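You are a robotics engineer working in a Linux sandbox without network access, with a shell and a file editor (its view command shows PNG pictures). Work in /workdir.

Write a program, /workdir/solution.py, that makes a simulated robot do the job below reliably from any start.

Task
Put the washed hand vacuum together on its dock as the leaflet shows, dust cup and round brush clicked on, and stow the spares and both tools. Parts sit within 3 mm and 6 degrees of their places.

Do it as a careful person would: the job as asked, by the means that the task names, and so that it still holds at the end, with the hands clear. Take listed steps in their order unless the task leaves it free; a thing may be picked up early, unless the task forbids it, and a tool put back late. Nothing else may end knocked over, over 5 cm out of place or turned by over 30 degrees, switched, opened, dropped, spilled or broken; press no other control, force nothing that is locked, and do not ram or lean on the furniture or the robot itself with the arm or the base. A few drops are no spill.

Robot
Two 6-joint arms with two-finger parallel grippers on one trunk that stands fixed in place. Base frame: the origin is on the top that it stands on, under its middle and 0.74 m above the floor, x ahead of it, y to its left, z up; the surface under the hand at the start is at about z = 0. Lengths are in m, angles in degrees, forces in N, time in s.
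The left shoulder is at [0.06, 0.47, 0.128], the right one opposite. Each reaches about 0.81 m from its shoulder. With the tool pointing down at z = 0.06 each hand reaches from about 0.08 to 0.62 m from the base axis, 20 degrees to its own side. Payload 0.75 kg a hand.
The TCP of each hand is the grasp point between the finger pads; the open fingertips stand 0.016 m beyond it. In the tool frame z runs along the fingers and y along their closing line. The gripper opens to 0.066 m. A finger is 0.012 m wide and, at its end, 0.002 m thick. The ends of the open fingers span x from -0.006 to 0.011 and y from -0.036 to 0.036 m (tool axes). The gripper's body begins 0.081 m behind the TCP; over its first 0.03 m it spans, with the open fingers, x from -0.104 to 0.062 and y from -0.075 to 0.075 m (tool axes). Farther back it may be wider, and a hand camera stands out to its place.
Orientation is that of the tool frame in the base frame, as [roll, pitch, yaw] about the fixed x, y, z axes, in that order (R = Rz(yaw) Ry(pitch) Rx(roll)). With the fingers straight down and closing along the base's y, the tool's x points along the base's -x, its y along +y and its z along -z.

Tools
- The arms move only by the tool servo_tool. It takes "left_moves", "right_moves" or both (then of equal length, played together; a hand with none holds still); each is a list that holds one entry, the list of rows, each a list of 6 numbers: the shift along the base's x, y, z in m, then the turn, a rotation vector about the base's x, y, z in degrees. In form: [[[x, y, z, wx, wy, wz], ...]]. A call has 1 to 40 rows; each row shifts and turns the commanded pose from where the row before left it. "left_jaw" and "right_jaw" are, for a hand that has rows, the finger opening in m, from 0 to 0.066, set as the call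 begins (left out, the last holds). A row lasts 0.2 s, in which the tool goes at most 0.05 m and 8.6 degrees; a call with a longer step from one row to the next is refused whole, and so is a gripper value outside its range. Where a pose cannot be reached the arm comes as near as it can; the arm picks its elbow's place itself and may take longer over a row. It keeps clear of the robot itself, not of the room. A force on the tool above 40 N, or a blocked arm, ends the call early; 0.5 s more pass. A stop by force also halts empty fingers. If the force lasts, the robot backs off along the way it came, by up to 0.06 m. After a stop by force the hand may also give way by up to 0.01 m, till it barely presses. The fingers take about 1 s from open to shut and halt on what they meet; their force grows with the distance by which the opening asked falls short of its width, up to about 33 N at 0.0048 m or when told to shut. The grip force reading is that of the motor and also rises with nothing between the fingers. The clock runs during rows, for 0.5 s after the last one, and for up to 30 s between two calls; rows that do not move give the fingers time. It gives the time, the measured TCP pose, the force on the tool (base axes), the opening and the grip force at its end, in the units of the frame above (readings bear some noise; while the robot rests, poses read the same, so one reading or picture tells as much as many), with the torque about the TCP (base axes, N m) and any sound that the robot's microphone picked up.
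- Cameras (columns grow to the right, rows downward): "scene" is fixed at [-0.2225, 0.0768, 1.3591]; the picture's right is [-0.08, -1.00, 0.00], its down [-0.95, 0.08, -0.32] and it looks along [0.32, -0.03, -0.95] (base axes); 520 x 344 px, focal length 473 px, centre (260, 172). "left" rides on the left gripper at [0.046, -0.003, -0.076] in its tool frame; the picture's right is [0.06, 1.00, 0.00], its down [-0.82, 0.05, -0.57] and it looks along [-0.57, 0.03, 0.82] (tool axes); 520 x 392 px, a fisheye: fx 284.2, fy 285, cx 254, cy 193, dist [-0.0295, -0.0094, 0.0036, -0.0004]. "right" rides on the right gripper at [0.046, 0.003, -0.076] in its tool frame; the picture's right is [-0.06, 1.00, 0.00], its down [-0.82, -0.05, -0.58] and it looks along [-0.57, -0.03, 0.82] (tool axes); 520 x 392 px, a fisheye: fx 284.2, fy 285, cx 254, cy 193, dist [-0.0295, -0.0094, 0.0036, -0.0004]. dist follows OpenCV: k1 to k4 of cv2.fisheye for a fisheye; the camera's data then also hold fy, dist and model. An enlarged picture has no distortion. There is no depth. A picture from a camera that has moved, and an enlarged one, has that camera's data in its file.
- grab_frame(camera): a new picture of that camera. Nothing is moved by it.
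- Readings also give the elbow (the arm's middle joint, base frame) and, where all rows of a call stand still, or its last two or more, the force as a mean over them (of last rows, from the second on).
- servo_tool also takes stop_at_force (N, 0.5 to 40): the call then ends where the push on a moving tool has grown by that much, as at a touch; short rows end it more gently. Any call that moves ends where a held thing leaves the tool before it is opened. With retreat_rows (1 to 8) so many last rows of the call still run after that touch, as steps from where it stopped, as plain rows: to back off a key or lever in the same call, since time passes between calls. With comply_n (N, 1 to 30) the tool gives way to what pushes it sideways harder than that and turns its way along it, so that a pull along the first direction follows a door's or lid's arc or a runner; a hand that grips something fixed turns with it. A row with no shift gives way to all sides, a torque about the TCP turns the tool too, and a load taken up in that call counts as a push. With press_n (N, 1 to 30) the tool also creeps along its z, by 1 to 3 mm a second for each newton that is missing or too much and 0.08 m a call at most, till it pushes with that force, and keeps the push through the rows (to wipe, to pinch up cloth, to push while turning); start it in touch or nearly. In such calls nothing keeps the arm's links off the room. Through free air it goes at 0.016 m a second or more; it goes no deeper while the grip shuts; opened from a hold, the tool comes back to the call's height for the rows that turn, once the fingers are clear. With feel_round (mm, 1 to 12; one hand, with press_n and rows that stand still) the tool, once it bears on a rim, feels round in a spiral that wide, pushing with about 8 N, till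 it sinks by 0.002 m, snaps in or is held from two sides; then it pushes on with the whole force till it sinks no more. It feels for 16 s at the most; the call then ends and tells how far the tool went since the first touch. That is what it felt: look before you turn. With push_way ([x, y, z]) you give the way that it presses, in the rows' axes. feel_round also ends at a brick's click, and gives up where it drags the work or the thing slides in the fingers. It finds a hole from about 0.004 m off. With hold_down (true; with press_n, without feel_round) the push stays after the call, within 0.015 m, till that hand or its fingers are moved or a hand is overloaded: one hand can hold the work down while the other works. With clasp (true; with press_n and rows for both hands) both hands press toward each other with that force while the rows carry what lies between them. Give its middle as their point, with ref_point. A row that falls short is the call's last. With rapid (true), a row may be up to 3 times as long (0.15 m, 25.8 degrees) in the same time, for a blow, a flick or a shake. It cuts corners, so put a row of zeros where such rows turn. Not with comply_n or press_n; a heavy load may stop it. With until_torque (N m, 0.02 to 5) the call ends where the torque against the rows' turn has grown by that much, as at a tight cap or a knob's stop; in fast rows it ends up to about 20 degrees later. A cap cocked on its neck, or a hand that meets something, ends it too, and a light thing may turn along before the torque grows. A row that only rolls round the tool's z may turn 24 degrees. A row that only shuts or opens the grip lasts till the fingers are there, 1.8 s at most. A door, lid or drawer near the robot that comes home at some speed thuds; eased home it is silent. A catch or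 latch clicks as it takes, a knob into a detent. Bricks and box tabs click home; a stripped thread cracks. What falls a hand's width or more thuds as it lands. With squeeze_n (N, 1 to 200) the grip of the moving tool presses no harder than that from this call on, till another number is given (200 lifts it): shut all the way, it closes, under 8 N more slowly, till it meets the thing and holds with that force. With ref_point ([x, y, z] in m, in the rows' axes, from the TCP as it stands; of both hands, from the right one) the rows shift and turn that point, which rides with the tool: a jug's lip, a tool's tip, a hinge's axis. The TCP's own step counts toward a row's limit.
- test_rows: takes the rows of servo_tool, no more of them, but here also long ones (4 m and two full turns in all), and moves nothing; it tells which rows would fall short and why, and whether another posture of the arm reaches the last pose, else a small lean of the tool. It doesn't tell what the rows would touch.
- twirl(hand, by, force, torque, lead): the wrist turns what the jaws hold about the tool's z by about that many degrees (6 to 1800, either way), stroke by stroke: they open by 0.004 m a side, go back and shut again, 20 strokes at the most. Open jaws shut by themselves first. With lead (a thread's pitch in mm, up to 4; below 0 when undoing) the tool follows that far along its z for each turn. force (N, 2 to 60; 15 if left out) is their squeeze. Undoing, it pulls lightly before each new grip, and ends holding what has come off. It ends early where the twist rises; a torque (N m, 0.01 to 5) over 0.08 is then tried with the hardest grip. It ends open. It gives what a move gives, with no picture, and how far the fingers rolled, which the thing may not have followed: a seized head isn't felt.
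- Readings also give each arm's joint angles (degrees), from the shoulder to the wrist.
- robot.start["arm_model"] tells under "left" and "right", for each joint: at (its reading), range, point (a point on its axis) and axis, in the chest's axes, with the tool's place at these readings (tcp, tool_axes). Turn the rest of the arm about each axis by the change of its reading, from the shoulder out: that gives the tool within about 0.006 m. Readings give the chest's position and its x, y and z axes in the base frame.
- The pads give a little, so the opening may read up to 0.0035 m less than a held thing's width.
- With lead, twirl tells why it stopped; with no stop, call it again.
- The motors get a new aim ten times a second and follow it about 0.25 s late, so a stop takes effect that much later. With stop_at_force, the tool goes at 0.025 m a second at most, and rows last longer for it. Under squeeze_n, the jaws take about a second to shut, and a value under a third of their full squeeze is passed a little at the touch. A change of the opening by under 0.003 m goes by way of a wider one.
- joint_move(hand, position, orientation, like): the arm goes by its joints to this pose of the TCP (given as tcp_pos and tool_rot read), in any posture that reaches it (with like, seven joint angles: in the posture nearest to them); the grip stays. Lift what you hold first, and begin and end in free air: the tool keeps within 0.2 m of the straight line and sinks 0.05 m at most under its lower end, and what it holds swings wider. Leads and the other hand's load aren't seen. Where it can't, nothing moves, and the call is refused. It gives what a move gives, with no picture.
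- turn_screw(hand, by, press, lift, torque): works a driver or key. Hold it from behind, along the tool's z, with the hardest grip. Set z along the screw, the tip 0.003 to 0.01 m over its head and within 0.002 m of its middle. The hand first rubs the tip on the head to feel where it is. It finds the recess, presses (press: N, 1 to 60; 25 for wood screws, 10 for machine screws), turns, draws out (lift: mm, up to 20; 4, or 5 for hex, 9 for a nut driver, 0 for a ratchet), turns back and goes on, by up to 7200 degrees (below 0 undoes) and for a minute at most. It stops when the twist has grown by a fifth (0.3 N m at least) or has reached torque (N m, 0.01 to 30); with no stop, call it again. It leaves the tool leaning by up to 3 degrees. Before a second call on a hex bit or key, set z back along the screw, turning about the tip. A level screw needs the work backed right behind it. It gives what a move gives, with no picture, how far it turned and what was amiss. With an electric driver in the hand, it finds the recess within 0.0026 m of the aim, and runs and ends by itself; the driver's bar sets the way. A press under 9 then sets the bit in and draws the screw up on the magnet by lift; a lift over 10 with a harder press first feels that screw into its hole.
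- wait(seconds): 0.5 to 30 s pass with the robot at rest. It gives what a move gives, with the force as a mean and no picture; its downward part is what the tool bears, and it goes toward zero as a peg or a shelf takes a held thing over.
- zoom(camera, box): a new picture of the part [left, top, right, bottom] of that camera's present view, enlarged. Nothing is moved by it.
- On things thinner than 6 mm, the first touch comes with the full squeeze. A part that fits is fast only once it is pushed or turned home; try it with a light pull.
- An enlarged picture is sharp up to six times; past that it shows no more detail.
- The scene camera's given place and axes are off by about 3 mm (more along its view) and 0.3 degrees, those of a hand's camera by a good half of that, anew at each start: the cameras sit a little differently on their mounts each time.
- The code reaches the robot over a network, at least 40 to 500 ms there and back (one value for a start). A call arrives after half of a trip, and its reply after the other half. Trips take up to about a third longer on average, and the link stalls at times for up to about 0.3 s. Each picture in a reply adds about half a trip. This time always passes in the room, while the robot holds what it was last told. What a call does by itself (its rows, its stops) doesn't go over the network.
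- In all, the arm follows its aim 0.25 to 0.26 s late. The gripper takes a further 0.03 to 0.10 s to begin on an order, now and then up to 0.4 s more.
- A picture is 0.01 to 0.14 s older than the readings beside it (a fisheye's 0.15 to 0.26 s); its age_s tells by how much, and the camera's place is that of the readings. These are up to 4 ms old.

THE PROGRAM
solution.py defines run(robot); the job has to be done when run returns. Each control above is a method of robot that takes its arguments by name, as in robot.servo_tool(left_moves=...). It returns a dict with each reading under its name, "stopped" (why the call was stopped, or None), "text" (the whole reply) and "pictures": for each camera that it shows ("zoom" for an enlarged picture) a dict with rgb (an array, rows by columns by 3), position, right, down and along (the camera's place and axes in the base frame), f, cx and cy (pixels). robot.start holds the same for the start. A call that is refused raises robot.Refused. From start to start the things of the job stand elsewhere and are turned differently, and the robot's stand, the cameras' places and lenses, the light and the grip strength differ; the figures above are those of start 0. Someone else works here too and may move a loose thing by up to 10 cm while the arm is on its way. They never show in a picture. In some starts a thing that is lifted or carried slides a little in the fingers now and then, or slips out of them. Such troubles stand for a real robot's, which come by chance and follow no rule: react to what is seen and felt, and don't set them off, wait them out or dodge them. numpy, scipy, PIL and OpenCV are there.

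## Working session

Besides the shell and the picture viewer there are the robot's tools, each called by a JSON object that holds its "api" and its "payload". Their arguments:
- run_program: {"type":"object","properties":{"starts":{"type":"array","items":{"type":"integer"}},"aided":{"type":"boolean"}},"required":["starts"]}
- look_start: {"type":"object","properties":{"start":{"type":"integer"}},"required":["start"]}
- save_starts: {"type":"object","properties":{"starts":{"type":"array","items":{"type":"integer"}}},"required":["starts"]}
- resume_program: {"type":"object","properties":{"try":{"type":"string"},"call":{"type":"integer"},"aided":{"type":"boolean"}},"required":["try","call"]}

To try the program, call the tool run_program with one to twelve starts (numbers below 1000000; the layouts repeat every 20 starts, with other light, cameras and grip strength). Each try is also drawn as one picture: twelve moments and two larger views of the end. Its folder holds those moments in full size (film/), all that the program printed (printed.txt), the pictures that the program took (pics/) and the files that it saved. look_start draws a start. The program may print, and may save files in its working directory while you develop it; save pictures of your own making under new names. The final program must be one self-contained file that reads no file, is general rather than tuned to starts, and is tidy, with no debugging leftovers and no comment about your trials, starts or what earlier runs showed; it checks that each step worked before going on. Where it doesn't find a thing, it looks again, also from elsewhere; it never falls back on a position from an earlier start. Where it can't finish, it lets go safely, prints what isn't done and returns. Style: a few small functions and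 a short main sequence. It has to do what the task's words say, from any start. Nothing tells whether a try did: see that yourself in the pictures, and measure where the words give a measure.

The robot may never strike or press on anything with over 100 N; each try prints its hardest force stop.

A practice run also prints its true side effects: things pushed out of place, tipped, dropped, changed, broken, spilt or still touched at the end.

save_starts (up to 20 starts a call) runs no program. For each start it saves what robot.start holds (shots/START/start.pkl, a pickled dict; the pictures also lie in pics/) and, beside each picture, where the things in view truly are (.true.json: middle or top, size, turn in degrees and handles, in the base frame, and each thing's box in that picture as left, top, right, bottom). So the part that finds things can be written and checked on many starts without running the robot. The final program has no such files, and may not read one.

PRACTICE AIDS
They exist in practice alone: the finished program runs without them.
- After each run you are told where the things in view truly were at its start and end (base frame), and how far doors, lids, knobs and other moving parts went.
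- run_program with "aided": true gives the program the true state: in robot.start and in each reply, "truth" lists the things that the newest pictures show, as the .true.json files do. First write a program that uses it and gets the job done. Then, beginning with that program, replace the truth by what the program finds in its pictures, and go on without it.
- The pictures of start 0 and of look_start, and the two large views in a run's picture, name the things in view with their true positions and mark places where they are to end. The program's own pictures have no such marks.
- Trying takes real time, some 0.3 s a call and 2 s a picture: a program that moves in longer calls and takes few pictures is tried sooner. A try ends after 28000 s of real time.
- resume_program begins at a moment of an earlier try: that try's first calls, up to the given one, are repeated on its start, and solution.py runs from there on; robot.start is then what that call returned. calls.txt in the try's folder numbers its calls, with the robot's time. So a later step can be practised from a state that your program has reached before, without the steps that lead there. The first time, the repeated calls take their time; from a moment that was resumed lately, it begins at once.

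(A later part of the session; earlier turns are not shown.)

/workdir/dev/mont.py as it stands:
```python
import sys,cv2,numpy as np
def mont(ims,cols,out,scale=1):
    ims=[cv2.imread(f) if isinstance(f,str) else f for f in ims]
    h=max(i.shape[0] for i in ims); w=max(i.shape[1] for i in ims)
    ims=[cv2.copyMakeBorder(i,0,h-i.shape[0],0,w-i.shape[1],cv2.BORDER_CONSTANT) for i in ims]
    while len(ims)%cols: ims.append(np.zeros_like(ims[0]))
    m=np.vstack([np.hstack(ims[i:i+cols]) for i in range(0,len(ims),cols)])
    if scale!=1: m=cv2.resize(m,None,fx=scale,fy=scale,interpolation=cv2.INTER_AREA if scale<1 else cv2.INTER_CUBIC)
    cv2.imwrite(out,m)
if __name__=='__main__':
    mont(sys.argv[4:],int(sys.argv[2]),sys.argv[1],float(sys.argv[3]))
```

View /tmp/m2.png

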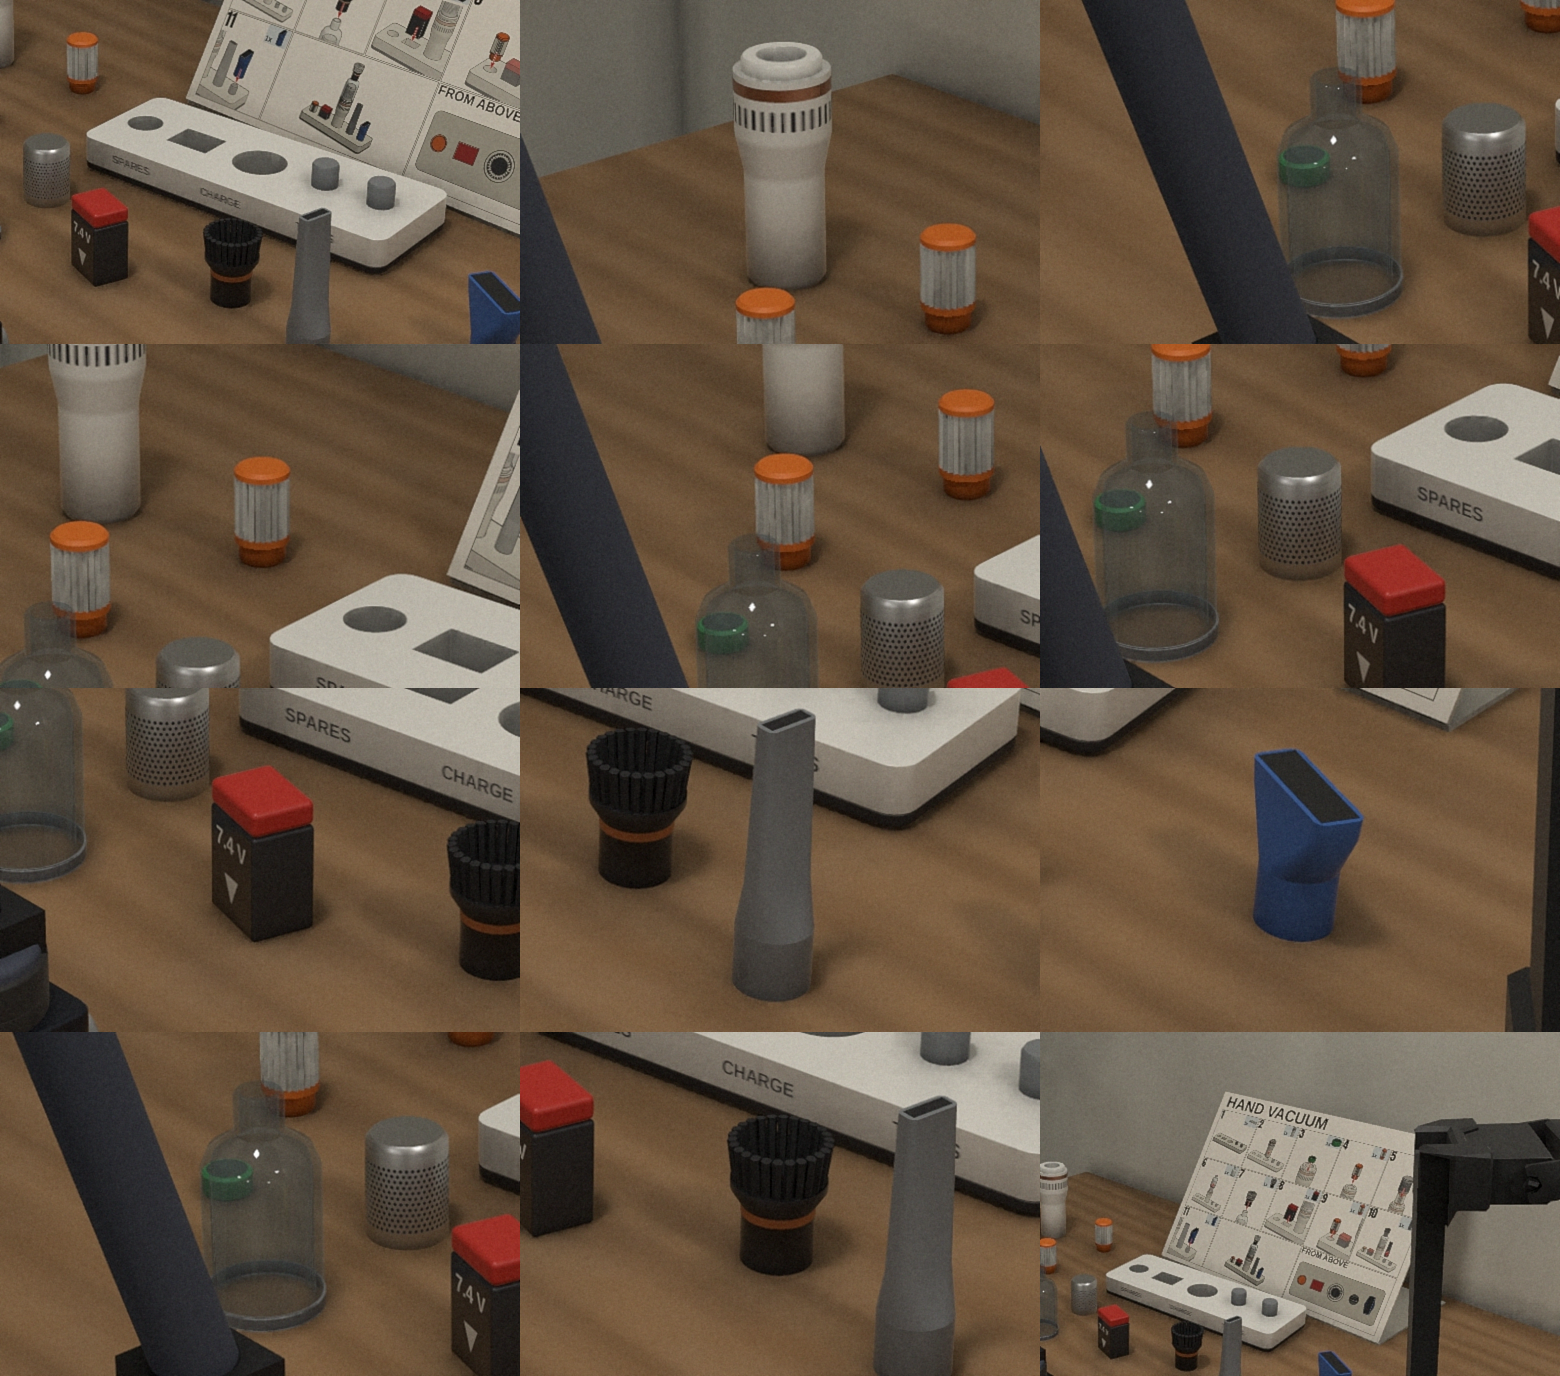

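View /tmp/m.png

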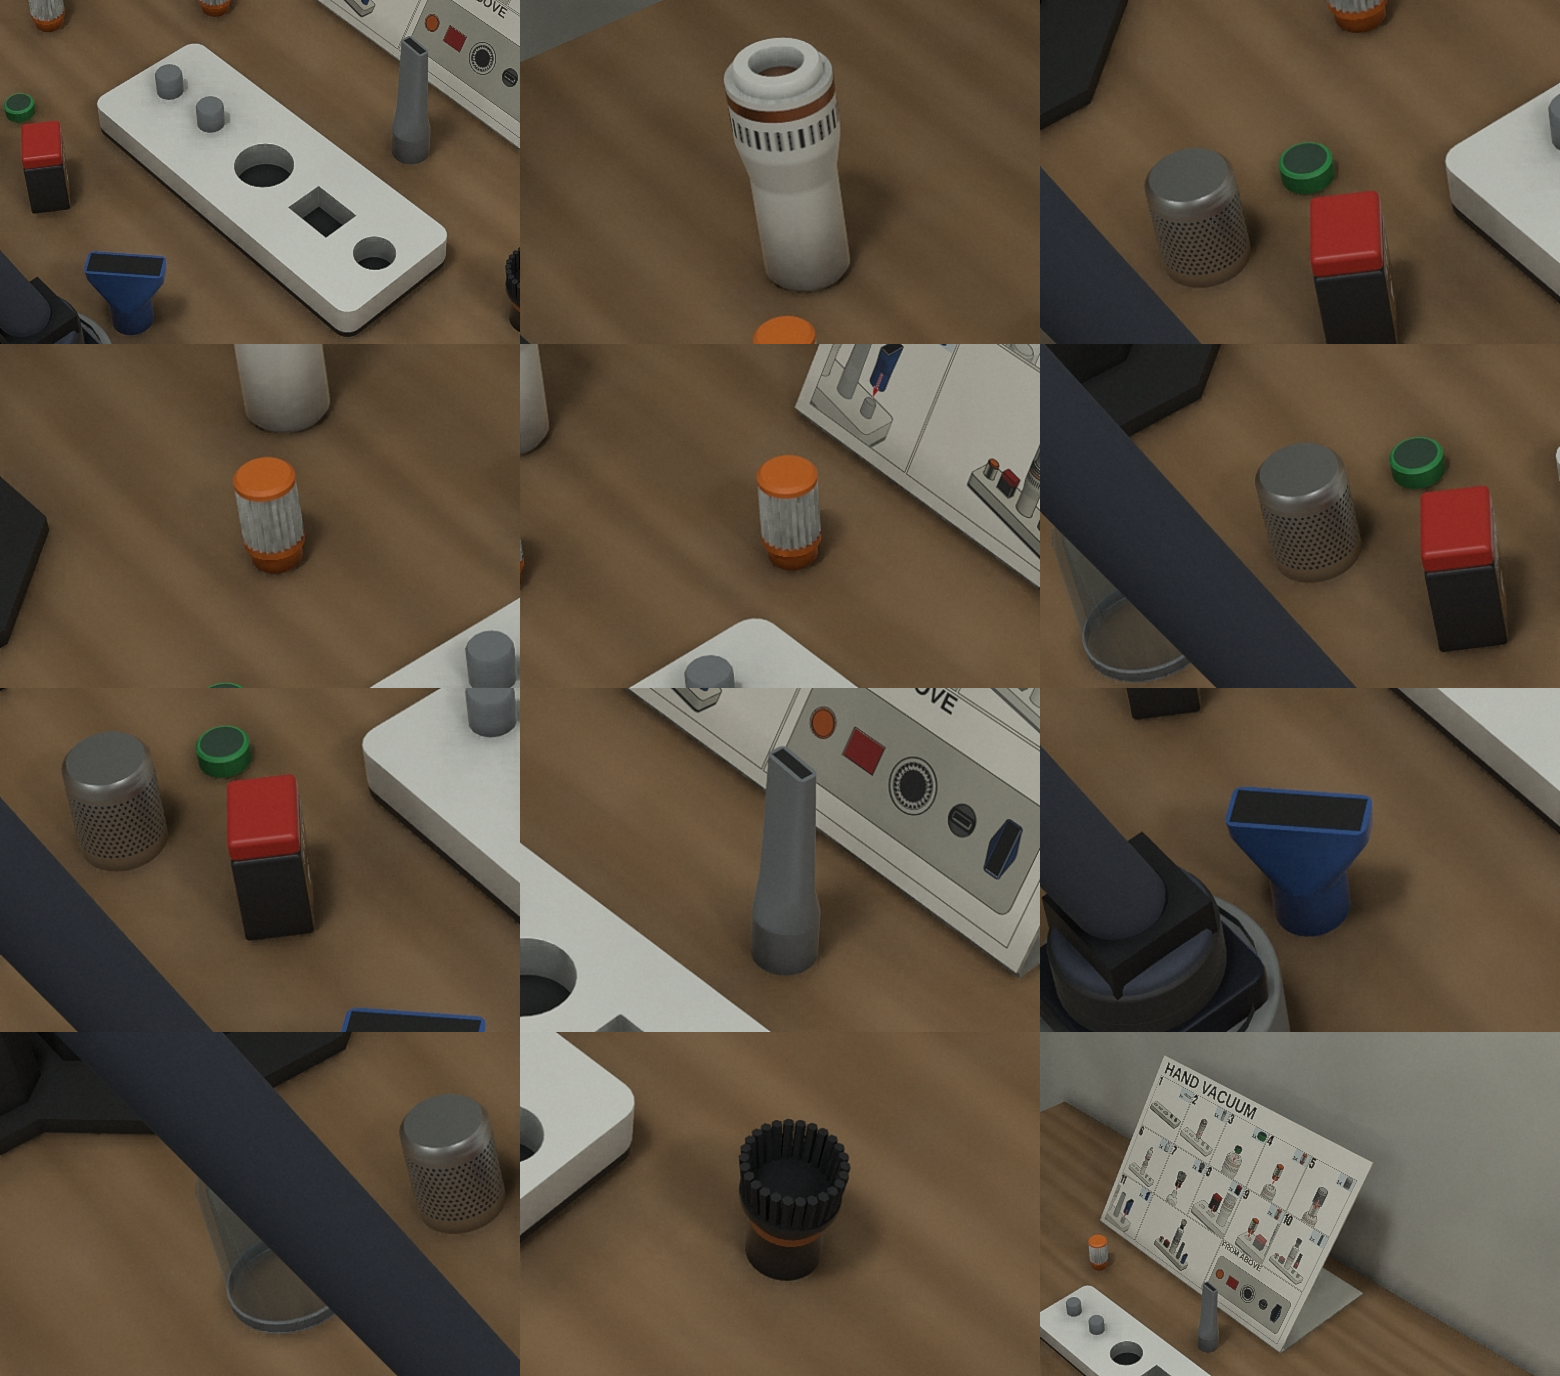

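View /workdir/runs/005_start29/pics/000_scene.png

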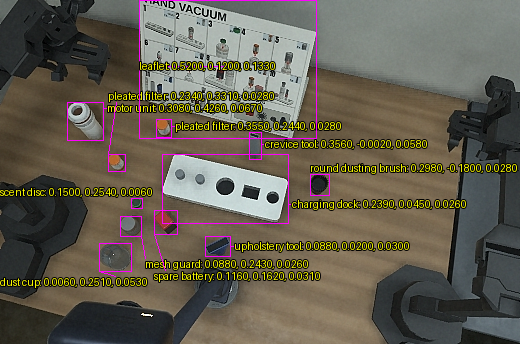

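View /workdir/runs/004_start4/film.png

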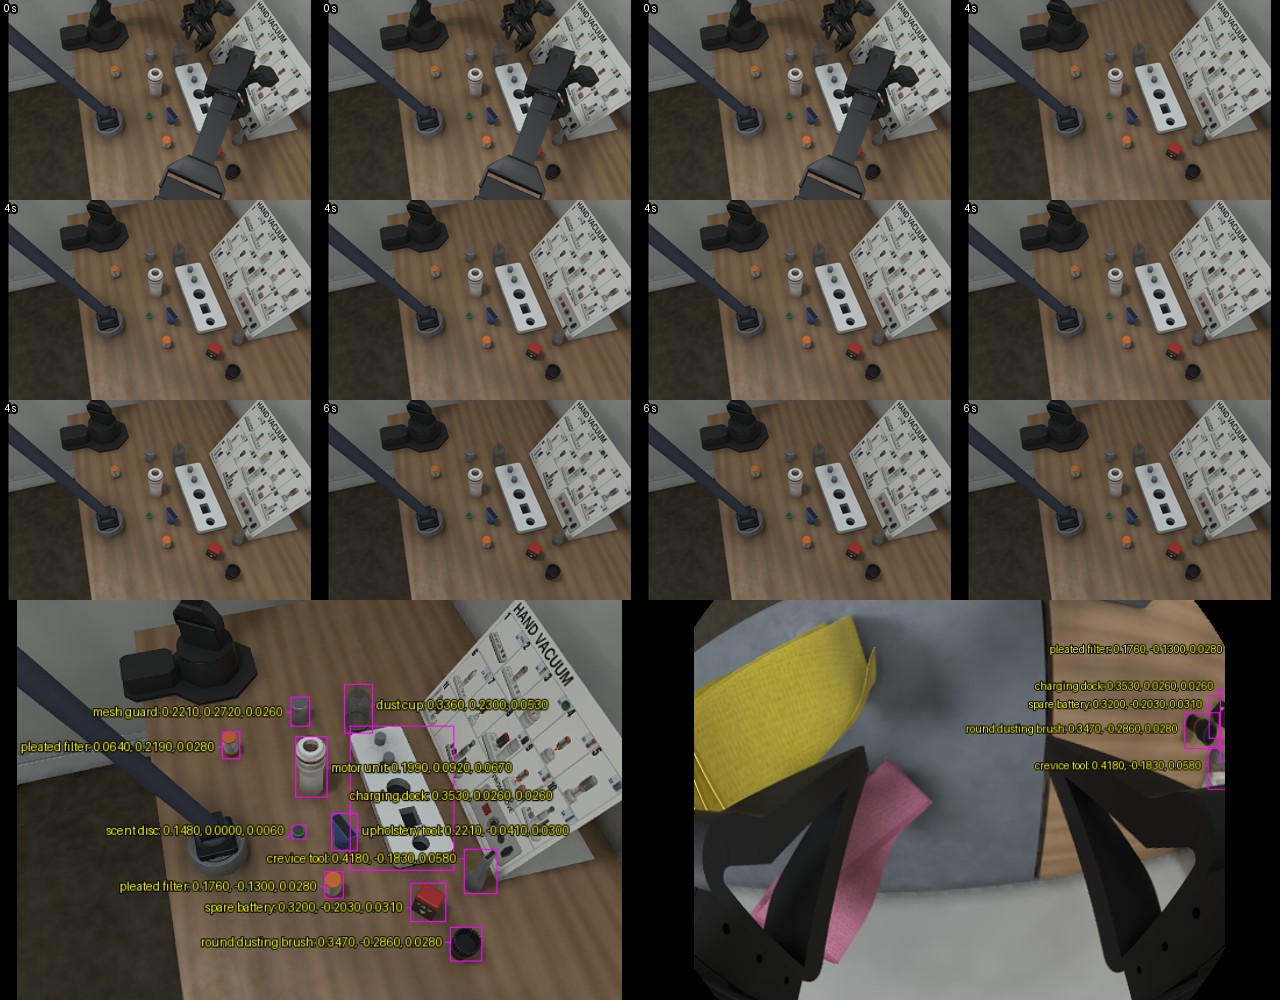

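```bash
cd /workdir; cat > dev/util.py <<'E'
import json,pickle,numpy as np,cv2,glob,os,sys
sys.path.insert(0,'/workdir/dev')
from mont import mont
np.set_printoptions(precision=4,suppress=True,linewidth=200)
def loadpic(png):
    c=json.load(open(png[:-4]+'.json')); c={k:(np.array(v) if isinstance(v,list) else v) for k,v in c.items()}
    c['rgb']=cv2.imread(png)[...,::-1].copy(); return c
def proj(c,P):
    d=(np.asarray(P)-c['position'])@np.array([c['right'],c['down'],c['along']]).T
    if c.get('model')=='fisheye':
        r=np.hypot(d[...,0],d[...,1])+1e-12; th=np.arctan2(r,d[...,2]); k=c['dist']
        s=th*(1+k[0]*th**2+k[1]*th**4+k[2]*th**6+k[3]*th**8)/r
    else: s=1/d[...,2]
    return np.stack([c['cx']+c['f']*d[...,0]*s,c['cy']+c.get('fy',c['f'])*d[...,1]*s],-1)
def rect(c,o,ex,ey,xr,yr,res=0.00025,grid=0.01):
    xs=np.arange(xr[0],xr[1],res); ys=np.arange(yr[1],yr[0],-res)
    P=np.array(o)+xs[None,:,None]*np.array(ex)+ys[:,None,None]*np.array(ey)
    u=proj(c,P).astype(np.float32)
    im=cv2.remap(c['rgb'][...,::-1].copy(),u[...,0],u[...,1],cv2.INTER_CUBIC)
    im=(255*(im/255)**0.7).astype(np.uint8)
    for x in np.arange(np.ceil(xr[0]/grid),xr[1]/grid)*grid:
        for y in np.arange(np.ceil(yr[0]/grid),yr[1]/grid)*grid:
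            p=(int(round((x-xr[0])/res)),int(round((yr[1]-y)/res)))
            cv2.circle(im,p,1,(0,255,255) if abs(x)>1e-6 and abs(y)>1e-6 else (0,0,255),-1)
    for x in np.arange(np.ceil(xr[0]/grid),xr[1]/grid)*grid: cv2.putText(im,f'{x*1000:.0f}',(int((x-xr[0])/res)-8,10),0,0.33,(255,255,0))
    for y in np.arange(np.ceil(yr[0]/grid),yr[1]/grid)*grid: cv2.putText(im,f'{y*1000:.0f}',(0,int((yr[1]-y)/res)+3),0,0.33,(255,255,0))
    return im
E
cat > /tmp/a.py <<'E'
import sys; sys.path.insert(0,'/workdir/dev')
from util import *
o=pickle.load(open('runs/004_start6/out.pkl','rb'))
ims=[]
for i,t in enumerate(o['truth']):
    c=o[t['name']+str(i)]
    if i in(0,6): continue
    p=np.array(t['centre']);p[2]=0
    d=p-c['position']; el=np.degrees(np.arctan2(-d[2]-t['centre'][2],np.hypot(*d[:2]))); d[2]=0; d/=np.linalg.norm(d)
    print(t['name'],el)
    ims.append(rect(c,p,[d[1],-d[0],0],[0,0,1],(-.04,.04),(-.02,.15)))
mont(ims,5,'/tmp/m.png')
ims=[]
for s in (4,9):
    o=pickle.load(open(f'runs/004_start{s}/out.pkl','rb'));t=o['truth'][0];c=o['charging dock0'];y=np.radians(t['yaw'])
    p=np.array(t['centre']);p[2]=0.032
    ims.append(rect(c,p,[np.cos(y),np.sin(y),0],[-np.sin(y),np.cos(y),0],(-.18,.18),(-.07,.07)))
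mont(ims,1,'/tmp/m2.png')
E
python3 /tmp/a.py
```

```text
motor unit 20.439717597198268
scent disc 26.34539680533034
pleated filter 22.70059138454425
mesh guard 26.471045971662686
spare battery 28.83698365877023
crevice tool 30.310409818238064
upholstery tool 31.035785067020708
dust cup 26.70380628305914
round dusting brush 29.707163281132264
```

View /tmp/m.png

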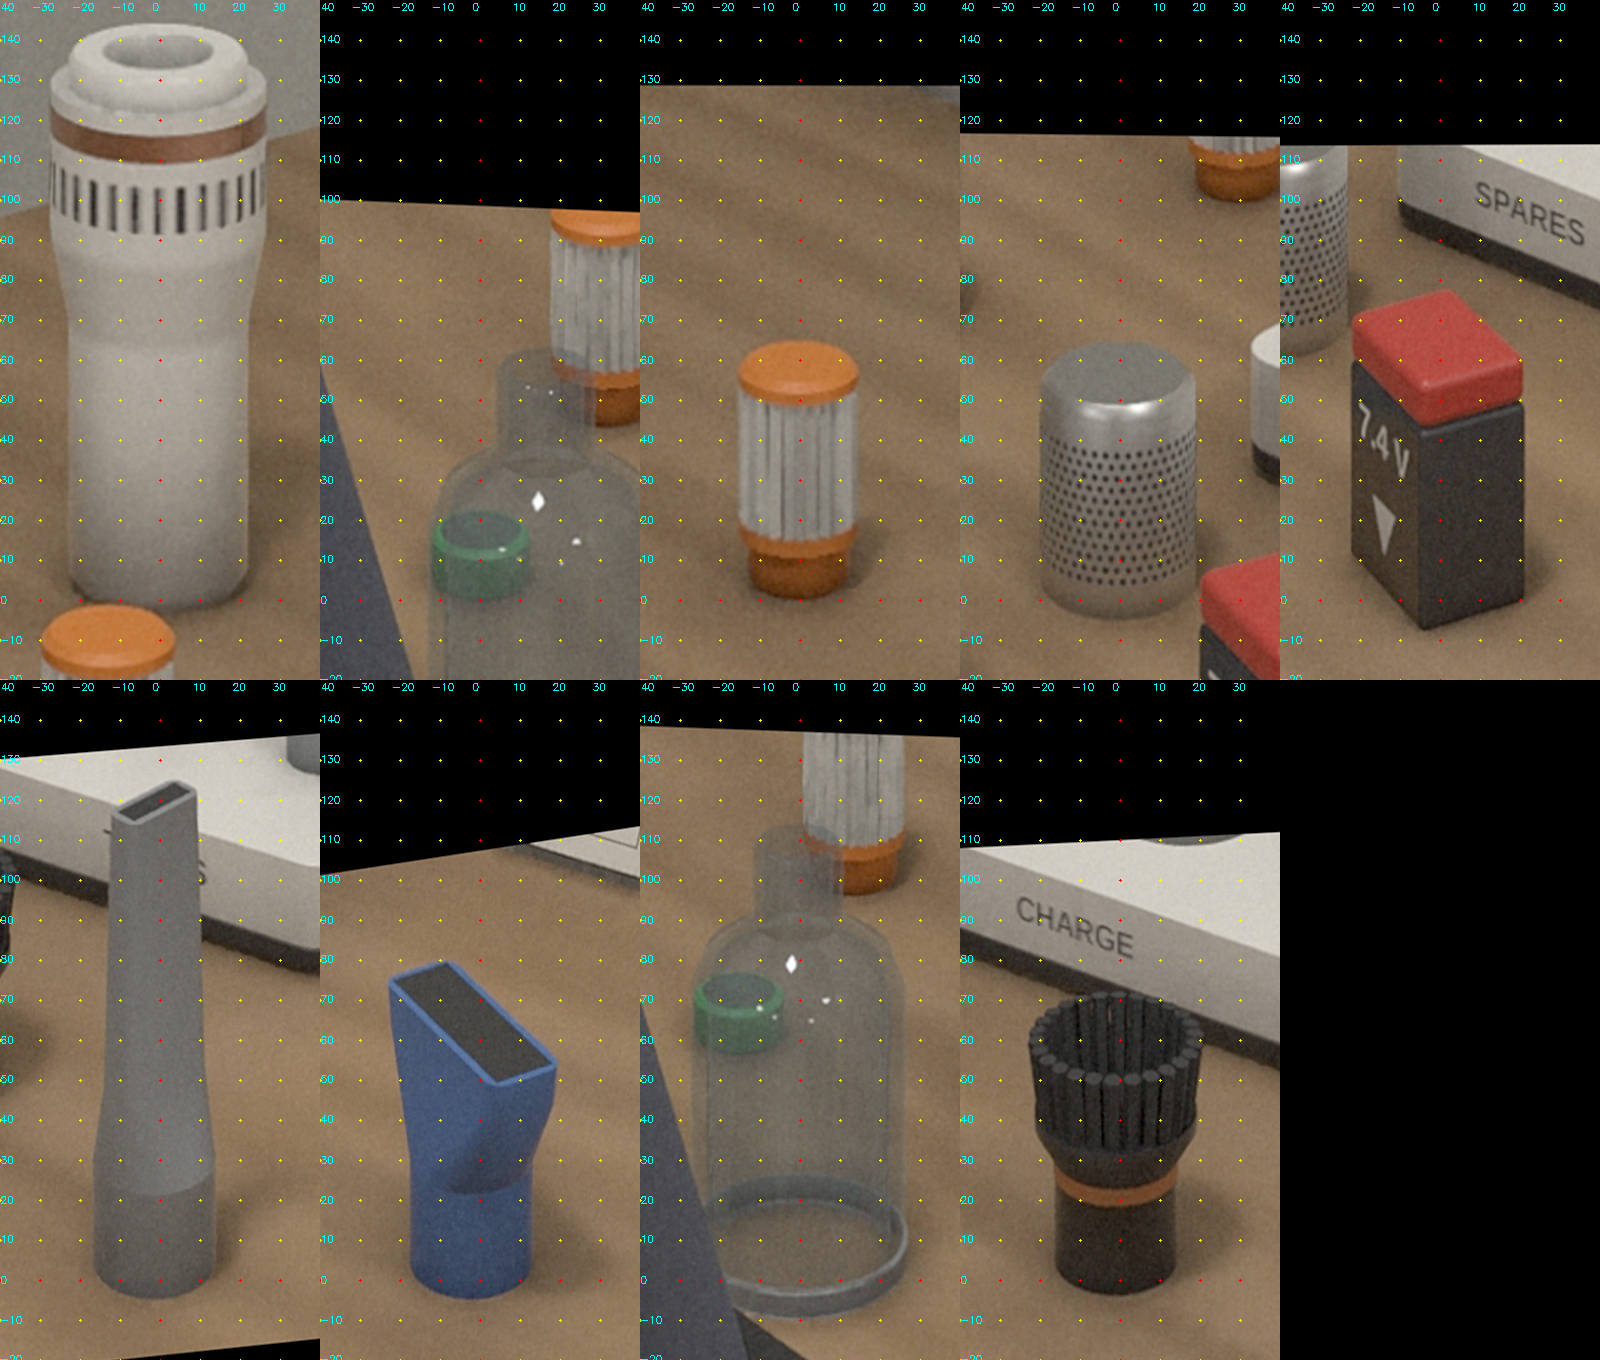

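View /tmp/m2.png

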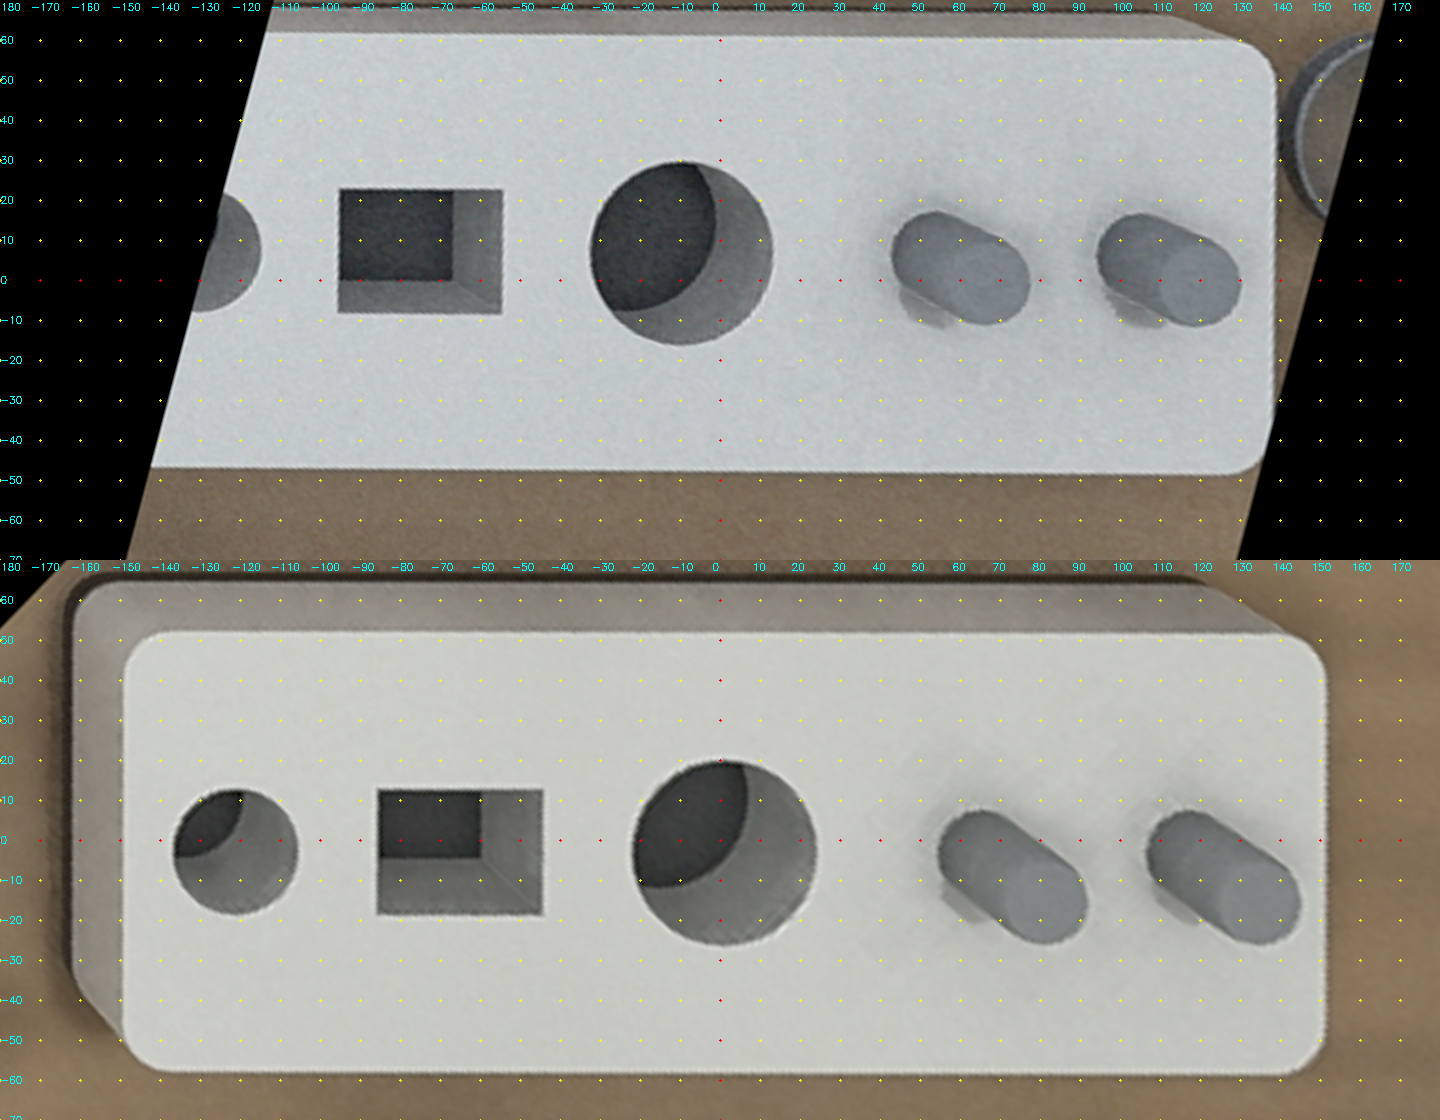

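```bash
cd /workdir; cat > solution.py <<'E'
import numpy as np, cv2, pickle, time
from scipy.spatial.transform import Rotation as Rot
np.set_printoptions(precision=4,suppress=True,linewidth=200)
def run(robot):
    s=robot.start
    cmd={h:[np.array(s[h+'_tcp_pos']),Rot.from_euler('xyz',s[h+'_tool_rot'],degrees=True)] for h in('left','right')}
    log=[]
    def go(h,p,R,n=1,**k):
        d=np.array(p)-cmd[h][0]; w=(R*cmd[h][1].inv()).as_rotvec(degrees=True)
        n=int(max(n,np.ceil(np.linalg.norm(d)/0.03),np.ceil(np.linalg.norm(w)/8)))
        r=robot.servo_tool(**{h+'_moves':[[list(d/n)+list(w/n)]*n]},**k)
        cmd[h]=[np.array(p),R]
        log.append(dict(h=h,p=np.array(p),R=R.as_matrix(),r=r))
        return r
    D=Rot.from_euler('xyz',[180,0,180],degrees=True)
    t0=time.time()
    go('right',[0.3,-0.5,0.3],D)
    p=np.array([0.33,0.05,0.2]); go('left',p,D)
    for ax in range(3):
        for sg in (1,-1,-1,1):
            for k in range(7):
                p=p+np.eye(3)[ax]*sg*0.0015
                r=go('left',p,D)
                print(ax,p,np.array(r['left_tcp_pos'])-p,r['left_tool_rot'],r['left_wrist_force'],r['left_joint angles'],r['t'])
    print(time.time()-t0); t0=time.time()
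    rng=np.random.default_rng(0)
    dock=np.array(s['truth'][0]['centre'])
    for h in('left','right'):
        for yaw in np.linspace(-170,80,16)*(1 if h=='left' else -1):
            R=Rot.from_euler('z',yaw,degrees=True)*Rot.from_euler('xy',[rng.uniform(-15,15),rng.uniform(-10,35)],degrees=True)*D
            al=R.apply([-0.7,0,0.72])
            c=dock-al*rng.uniform(0.25,0.33)
            p=c-R.apply([0.046,0,-0.076]); p[2]=max(p[2],0.17); p[0]=min(p[0],0.44)
            go(h,p,R); 
            log[-1]['pic']=robot.grab_frame(camera=h)['pictures'][h]
        go(h,[0.3,0.5 if h=='left' else -0.5,0.3],D)
    print(time.time()-t0)
    pickle.dump((s,log),open('out.pkl','wb'))
E
```

```text
(no output)
```

{"api": "run_program", "payload": {"starts": [7,19], "aided": true}}

```text
start 7: the program ran to its end; ended at 184 s after 152 calls; force stops 0; side effects: none; picture: runs/006_start7/film.png
truly, at the start (base frame, m): charging dock middle [0.345, 0.02, 0.026], turned -91.0 degrees; motor unit middle [0.477, 0.181, 0.067], turned -154.0 degrees; scent disc middle [0.384, 0.269, 0.006], turned -24.0 degrees; pleated filter middle [0.264, 0.256, 0.028], turned -69.0 degrees; mesh guard middle [0.164, 0.089, 0.026], turned 160.0 degrees; spare battery middle [0.222, -0.334, 0.031], turned -35.0 degrees; pleated filter middle [0.173, -0.037, 0.028], turned 155.0 degrees; crevice tool middle [0.249, -0.027, 0.058], turned 89.0 degrees; upholstery tool middle [0.384, -0.18, 0.03], turned -13.0 degrees; dust cup middle [0.535, 0.331, 0.053], turned 59.0 degrees; round dusting brush middle [0.399, -0.27, 0.028], turned -89.0 degrees; leaflet middle [0.633, -0.01, 0.133], turned -90.0 degrees
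truly, at the end (base frame, m): charging dock middle [0.345, 0.02, 0.026], turned -91.0 degrees; motor unit middle [0.477, 0.181, 0.067], turned -154.0 degrees; scent disc middle [0.384, 0.269, 0.006], turned -24.0 degrees; pleated filter middle [0.264, 0.256, 0.028], turned -69.0 degrees; mesh guard middle [0.164, 0.089, 0.026], turned 160.0 degrees; spare battery middle [0.222, -0.334, 0.031], turned -35.0 degrees; pleated filter middle [0.173, -0.037, 0.028], turned 155.0 degrees; crevice tool middle [0.212, 0.04, 0.012], turned 13.0 degrees; upholstery tool middle [0.384, -0.18, 0.03], turned -13.0 degrees; dust cup middle [0.535, 0.331, 0.053], turned 59.0 degrees; round dusting brush middle [0.399, -0.27, 0.028], turned -89.0 degrees
.4, 57.4] 77.4
2 [0.33   0.05   0.2045] [-0.0001 -0.0011 -0.0092] [179.1, -0.4, -179.9] [6.6, -11.0, 4.5] [57.4, 31.2, 0.0, 50.8, -0.1, 98.9, 57.4] 78.5
2 [0.33  0.05  0.203] [-0.0001 -0.001  -0.0087] [179.1, -0.4, -179.9] [6.3, -11.5, 4.6] [57.4, 31.2, 0.0, 51.1, -0.1, 98.7, 57.4] 79.5
2 [0.33   0.05   0.2015] [-0.0001 -0.0007 -0.0105] [179.0, -0.5, -179.9] [7.1, -11.7, 4.0] [57.3, 31.1, 0.0, 51.8, -0.1, 98.2, 57.4] 80.6
2 [0.33 0.05 0.2 ] [ 0.0001 -0.0009 -0.0095] [179.1, -0.4, -179.9] [4.9, -9.3, 3.1] [57.3, 31.1, 0.0, 52.0, -0.1, 98.0, 57.4] 81.7
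2 [0.33   0.05   0.1985] [ 0.0002 -0.0008 -0.0105] [179.0, -0.5, -179.9] [6.5, -11.1, 4.5] [57.3, 31.1, 0.0, 52.6, -0.1, 97.5, 57.4] 82.8
2 [0.33  0.05  0.197] [ 0.0003 -0.0009 -0.0115] [179.0, -0.5, -179.9] [6.9, -10.9, 3.6] [57.3, 31.0, 0.0, 53.0, -0.1, 97.1, 57.4] 83.8
2 [0.33   0.05   0.1955] [ 0.     -0.0009 -0.0111] [179.0, -0.5, -179.9] [7.5, -11.4, 4.1] [57.4, 31.0, 0.0, 53.4, -0.1, 96.8, 57.4] 84.9
2 [0.33  0.05  0.194] [ 0.0002 -0.0011 -0.0096] [179.1, -0.5, -179.9] [6.2, -10.5, 3.1] [57.4, 30.9, 0.0, 53.5, -0.1, 96.7, 57.4] 86.0
2 [0.33   0.05   0.1925] [ 0.     -0.0005 -0.0105] [178.9, -0.5, -179.9] [7.2, -10.7, 4.3] [57.4, 30.9, 0.0, 53.9, -0.1, 96.4, 57.4] 87.1
2 [0.33  0.05  0.191] [-0.0002 -0.0005 -0.0119] [178.9, -0.6, -179.9] [7.2, -11.7, 3.0] [57.4, 30.9, 0.0, 54.6, -0.1, 95.8, 57.4] 88.2
2 [0.33   0.05   0.1895] [ 0.     -0.0007 -0.0104] [179.0, -0.5, -179.9] [6.2, -10.6, 3.0] [57.4, 30.8, 0.0, 54.6, -0.1, 95.7, 57.4] 89.3
2 [0.33  0.05  0.191] [-0.0001 -0.0007 -0.0118] [179.0, -0.5, -179.9] [2.0, -4.7, 0.0] [57.4, 30.8, 0.0, 54.6, -0.1, 95.7, 57.4] 90.3
2 [0.33   0.05   0.1925] [-0.0004  0.     -0.0129] [178.8, -0.6, -179.9] [1.7, -3.1, -1.7] [57.3, 30.8, 0.0, 54.6, -0.1, 95.9, 57.4] 91.5
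2 [0.33  0.05  0.194] [-0.0013  0.0009 -0.0139] [178.6, -0.7, -179.9] [-0.7, 2.0, -4.3] [57.4, 30.7, 0.0, 54.6, -0.1, 96.3, 57.4] 92.6
2 [0.33   0.05   0.1955] [-0.0013  0.001  -0.0135] [178.6, -0.7, -179.9] [-1.1, 3.5, -4.8] [57.4, 30.7, 0.0, 54.3, -0.1, 96.6, 57.4] 93.7
2 [0.33  0.05  0.197] [-0.0009  0.0008 -0.0125] [178.8, -0.6, -179.9] [-1.9, 4.7, -4.6] [57.4, 30.7, 0.0, 53.8, -0.1, 96.9, 57.4] 94.7
2 [0.33   0.05   0.1985] [-0.0013  0.001  -0.012 ] [178.8, -0.6, -179.9] [-1.2, 4.7, -5.3] [57.4, 30.7, 0.0, 53.5, -0.1, 97.2, 57.4] 95.9
2 [0.33 0.05 0.2 ] [-0.0011  0.0008 -0.0125] [178.9, -0.6, -179.9] [-2.3, 4.1, -5.5] [57.4, 30.7, 0.0, 53.3, -0.1, 97.4, 57.4] 97.0
65.32775497436523
88.18837094306946

start 19: the program ran to its end; ended at 139 s after 152 calls; force stops 0; side effects: none; picture: runs/006_start19/film.png
truly, at the start (base frame, m): charging dock middle [0.37, -0.015, 0.026], turned -91.0 degrees; motor unit middle [0.18, 0.154, 0.067], turned -60.0 degrees; scent disc middle [0.263, -0.051, 0.006], turned -82.0 degrees; pleated filter middle [0.507, 0.292, 0.028], turned -164.0 degrees; mesh guard middle [0.177, 0.267, 0.026], turned 92.0 degrees; spare battery middle [0.47, -0.232, 0.031], turned -95.0 degrees; pleated filter middle [0.302, 0.224, 0.028], turned 36.0 degrees; crevice tool middle [0.199, -0.242, 0.058], turned 154.0 degrees; upholstery tool middle [0.489, -0.362, 0.03], turned 3.0 degrees; dust cup middle [0.474, 0.219, 0.053], turned 89.0 degrees; round dusting brush middle [0.15, 0.033, 0.028], turned 70.0 degrees; leaflet middle [0.624, -0.012, 0.133], turned -92.0 degrees
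truly, at the end (base frame, m): charging dock middle [0.37, -0.015, 0.026], turned -91.0 degrees; motor unit middle [0.138, 0.213, 0.026], turned -169.0 degrees; scent disc middle [0.263, -0.051, 0.006], turned -82.0 degrees; pleated filter middle [0.507, 0.292, 0.028], turned -164.0 degrees; mesh guard middle [0.2, 0.409, 0.019], turned -157.0 degrees; spare battery middle [0.47, -0.232, 0.031], turned -95.0 degrees; pleated filter middle [0.302, 0.224, 0.028], turned 36.0 degrees; crevice tool middle [0.199, -0.242, 0.058], turned 154.0 degrees; upholstery tool middle [0.489, -0.362, 0.03], turned 3.0 degrees; dust cup middle [0.474, 0.219, 0.053], turned 89.0 degrees; round dusting brush middle [0.15, 0.033, 0.028], turned 70.0 degrees
.2, 57.6] 59.6
2 [0.33   0.05   0.2045] [ 0.0006 -0.0014 -0.0099] [179.0, -0.3, -179.7] [6.0, -9.9, 4.2] [57.4, 31.4, 0.0, 50.6, -0.2, 99.0, 57.6] 60.5
2 [0.33  0.05  0.203] [ 0.0005 -0.0011 -0.0119] [178.8, -0.4, -179.7] [5.7, -10.6, 4.1] [57.4, 31.4, 0.0, 51.4, -0.2, 98.5, 57.6] 61.4
2 [0.33   0.05   0.2015] [ 0.0007 -0.0014 -0.0107] [178.9, -0.4, -179.7] [5.8, -11.1, 4.2] [57.4, 31.4, 0.0, 51.5, -0.2, 98.3, 57.6] 62.2
2 [0.33 0.05 0.2 ] [ 0.0005 -0.0011 -0.0121] [178.7, -0.5, -179.7] [6.6, -10.4, 2.9] [57.4, 31.4, 0.0, 52.0, -0.2, 97.9, 57.6] 63.0
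2 [0.33   0.05   0.1985] [ 0.0008 -0.0016 -0.0108] [178.9, -0.4, -179.7] [6.4, -10.9, 3.9] [57.4, 31.3, 0.0, 52.1, -0.2, 97.7, 57.6] 63.8
2 [0.33  0.05  0.197] [ 0.0009 -0.0014 -0.0108] [178.9, -0.4, -179.7] [6.5, -10.2, 4.0] [57.4, 31.3, 0.0, 52.4, -0.2, 97.4, 57.6] 64.8
2 [0.33   0.05   0.1955] [ 0.0009 -0.0015 -0.0113] [178.9, -0.4, -179.7] [6.9, -10.7, 3.5] [57.4, 31.3, 0.0, 52.9, -0.2, 97.0, 57.6] 65.7
2 [0.33  0.05  0.194] [ 0.0006 -0.0009 -0.0125] [178.7, -0.5, -179.7] [6.0, -11.1, 2.7] [57.4, 31.3, 0.0, 53.4, -0.2, 96.7, 57.6] 66.6
2 [0.33   0.05   0.1925] [ 0.001  -0.0014 -0.0116] [178.8, -0.4, -179.7] [7.3, -11.7, 3.4] [57.4, 31.3, 0.0, 53.6, -0.2, 96.4, 57.6] 67.5
2 [0.33  0.05  0.191] [ 0.0009 -0.0013 -0.0126] [178.7, -0.5, -179.7] [5.8, -11.7, 4.3] [57.4, 31.2, 0.0, 54.1, -0.2, 96.0, 57.6] 68.3
2 [0.33   0.05   0.1895] [ 0.0005 -0.0005 -0.0142] [178.6, -0.5, -179.7] [5.2, -7.7, 1.4] [57.4, 31.1, 0.0, 55.0, -0.2, 95.5, 57.6] 69.3
2 [0.33  0.05  0.191] [ 0.0005 -0.0005 -0.0154] [178.6, -0.5, -179.7] [1.9, -2.6, -2.3] [57.4, 31.0, 0.0, 55.0, -0.2, 95.5, 57.6] 70.1
2 [0.33   0.05   0.1925] [ 0.0003  0.0005 -0.0164] [178.5, -0.6, -179.7] [-1.7, 2.4, -4.5] [57.4, 31.0, 0.0, 54.9, -0.2, 95.7, 57.6] 70.9
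2 [0.33  0.05  0.194] [ 0.      0.0003 -0.0158] [178.5, -0.6, -179.7] [-1.7, 2.2, -4.0] [57.4, 31.0, 0.0, 54.6, -0.2, 96.0, 57.6] 71.7
2 [0.33   0.05   0.1955] [ 0.      0.0002 -0.0156] [178.6, -0.6, -179.7] [-1.8, 1.8, -5.2] [57.4, 31.0, 0.0, 54.3, -0.2, 96.3, 57.6] 72.5
2 [0.33  0.05  0.197] [ 0.0003  0.     -0.0142] [178.7, -0.5, -179.7] [-1.1, 3.3, -4.7] [57.4, 30.9, 0.0, 53.8, -0.2, 96.6, 57.6] 73.4
2 [0.33   0.05   0.1985] [-0.0001  0.0001 -0.0142] [178.7, -0.5, -179.7] [-1.9, 1.6, -4.5] [57.4, 30.9, 0.0, 53.5, -0.2, 97.0, 57.6] 74.2
2 [0.33 0.05 0.2 ] [ 0.0002  0.0003 -0.0125] [178.8, -0.4, -179.7] [-2.9, 2.9, -3.5] [57.4, 30.9, 0.0, 52.9, -0.2, 97.4, 57.6] 75.0
51.28822684288025
75.86450242996216
```

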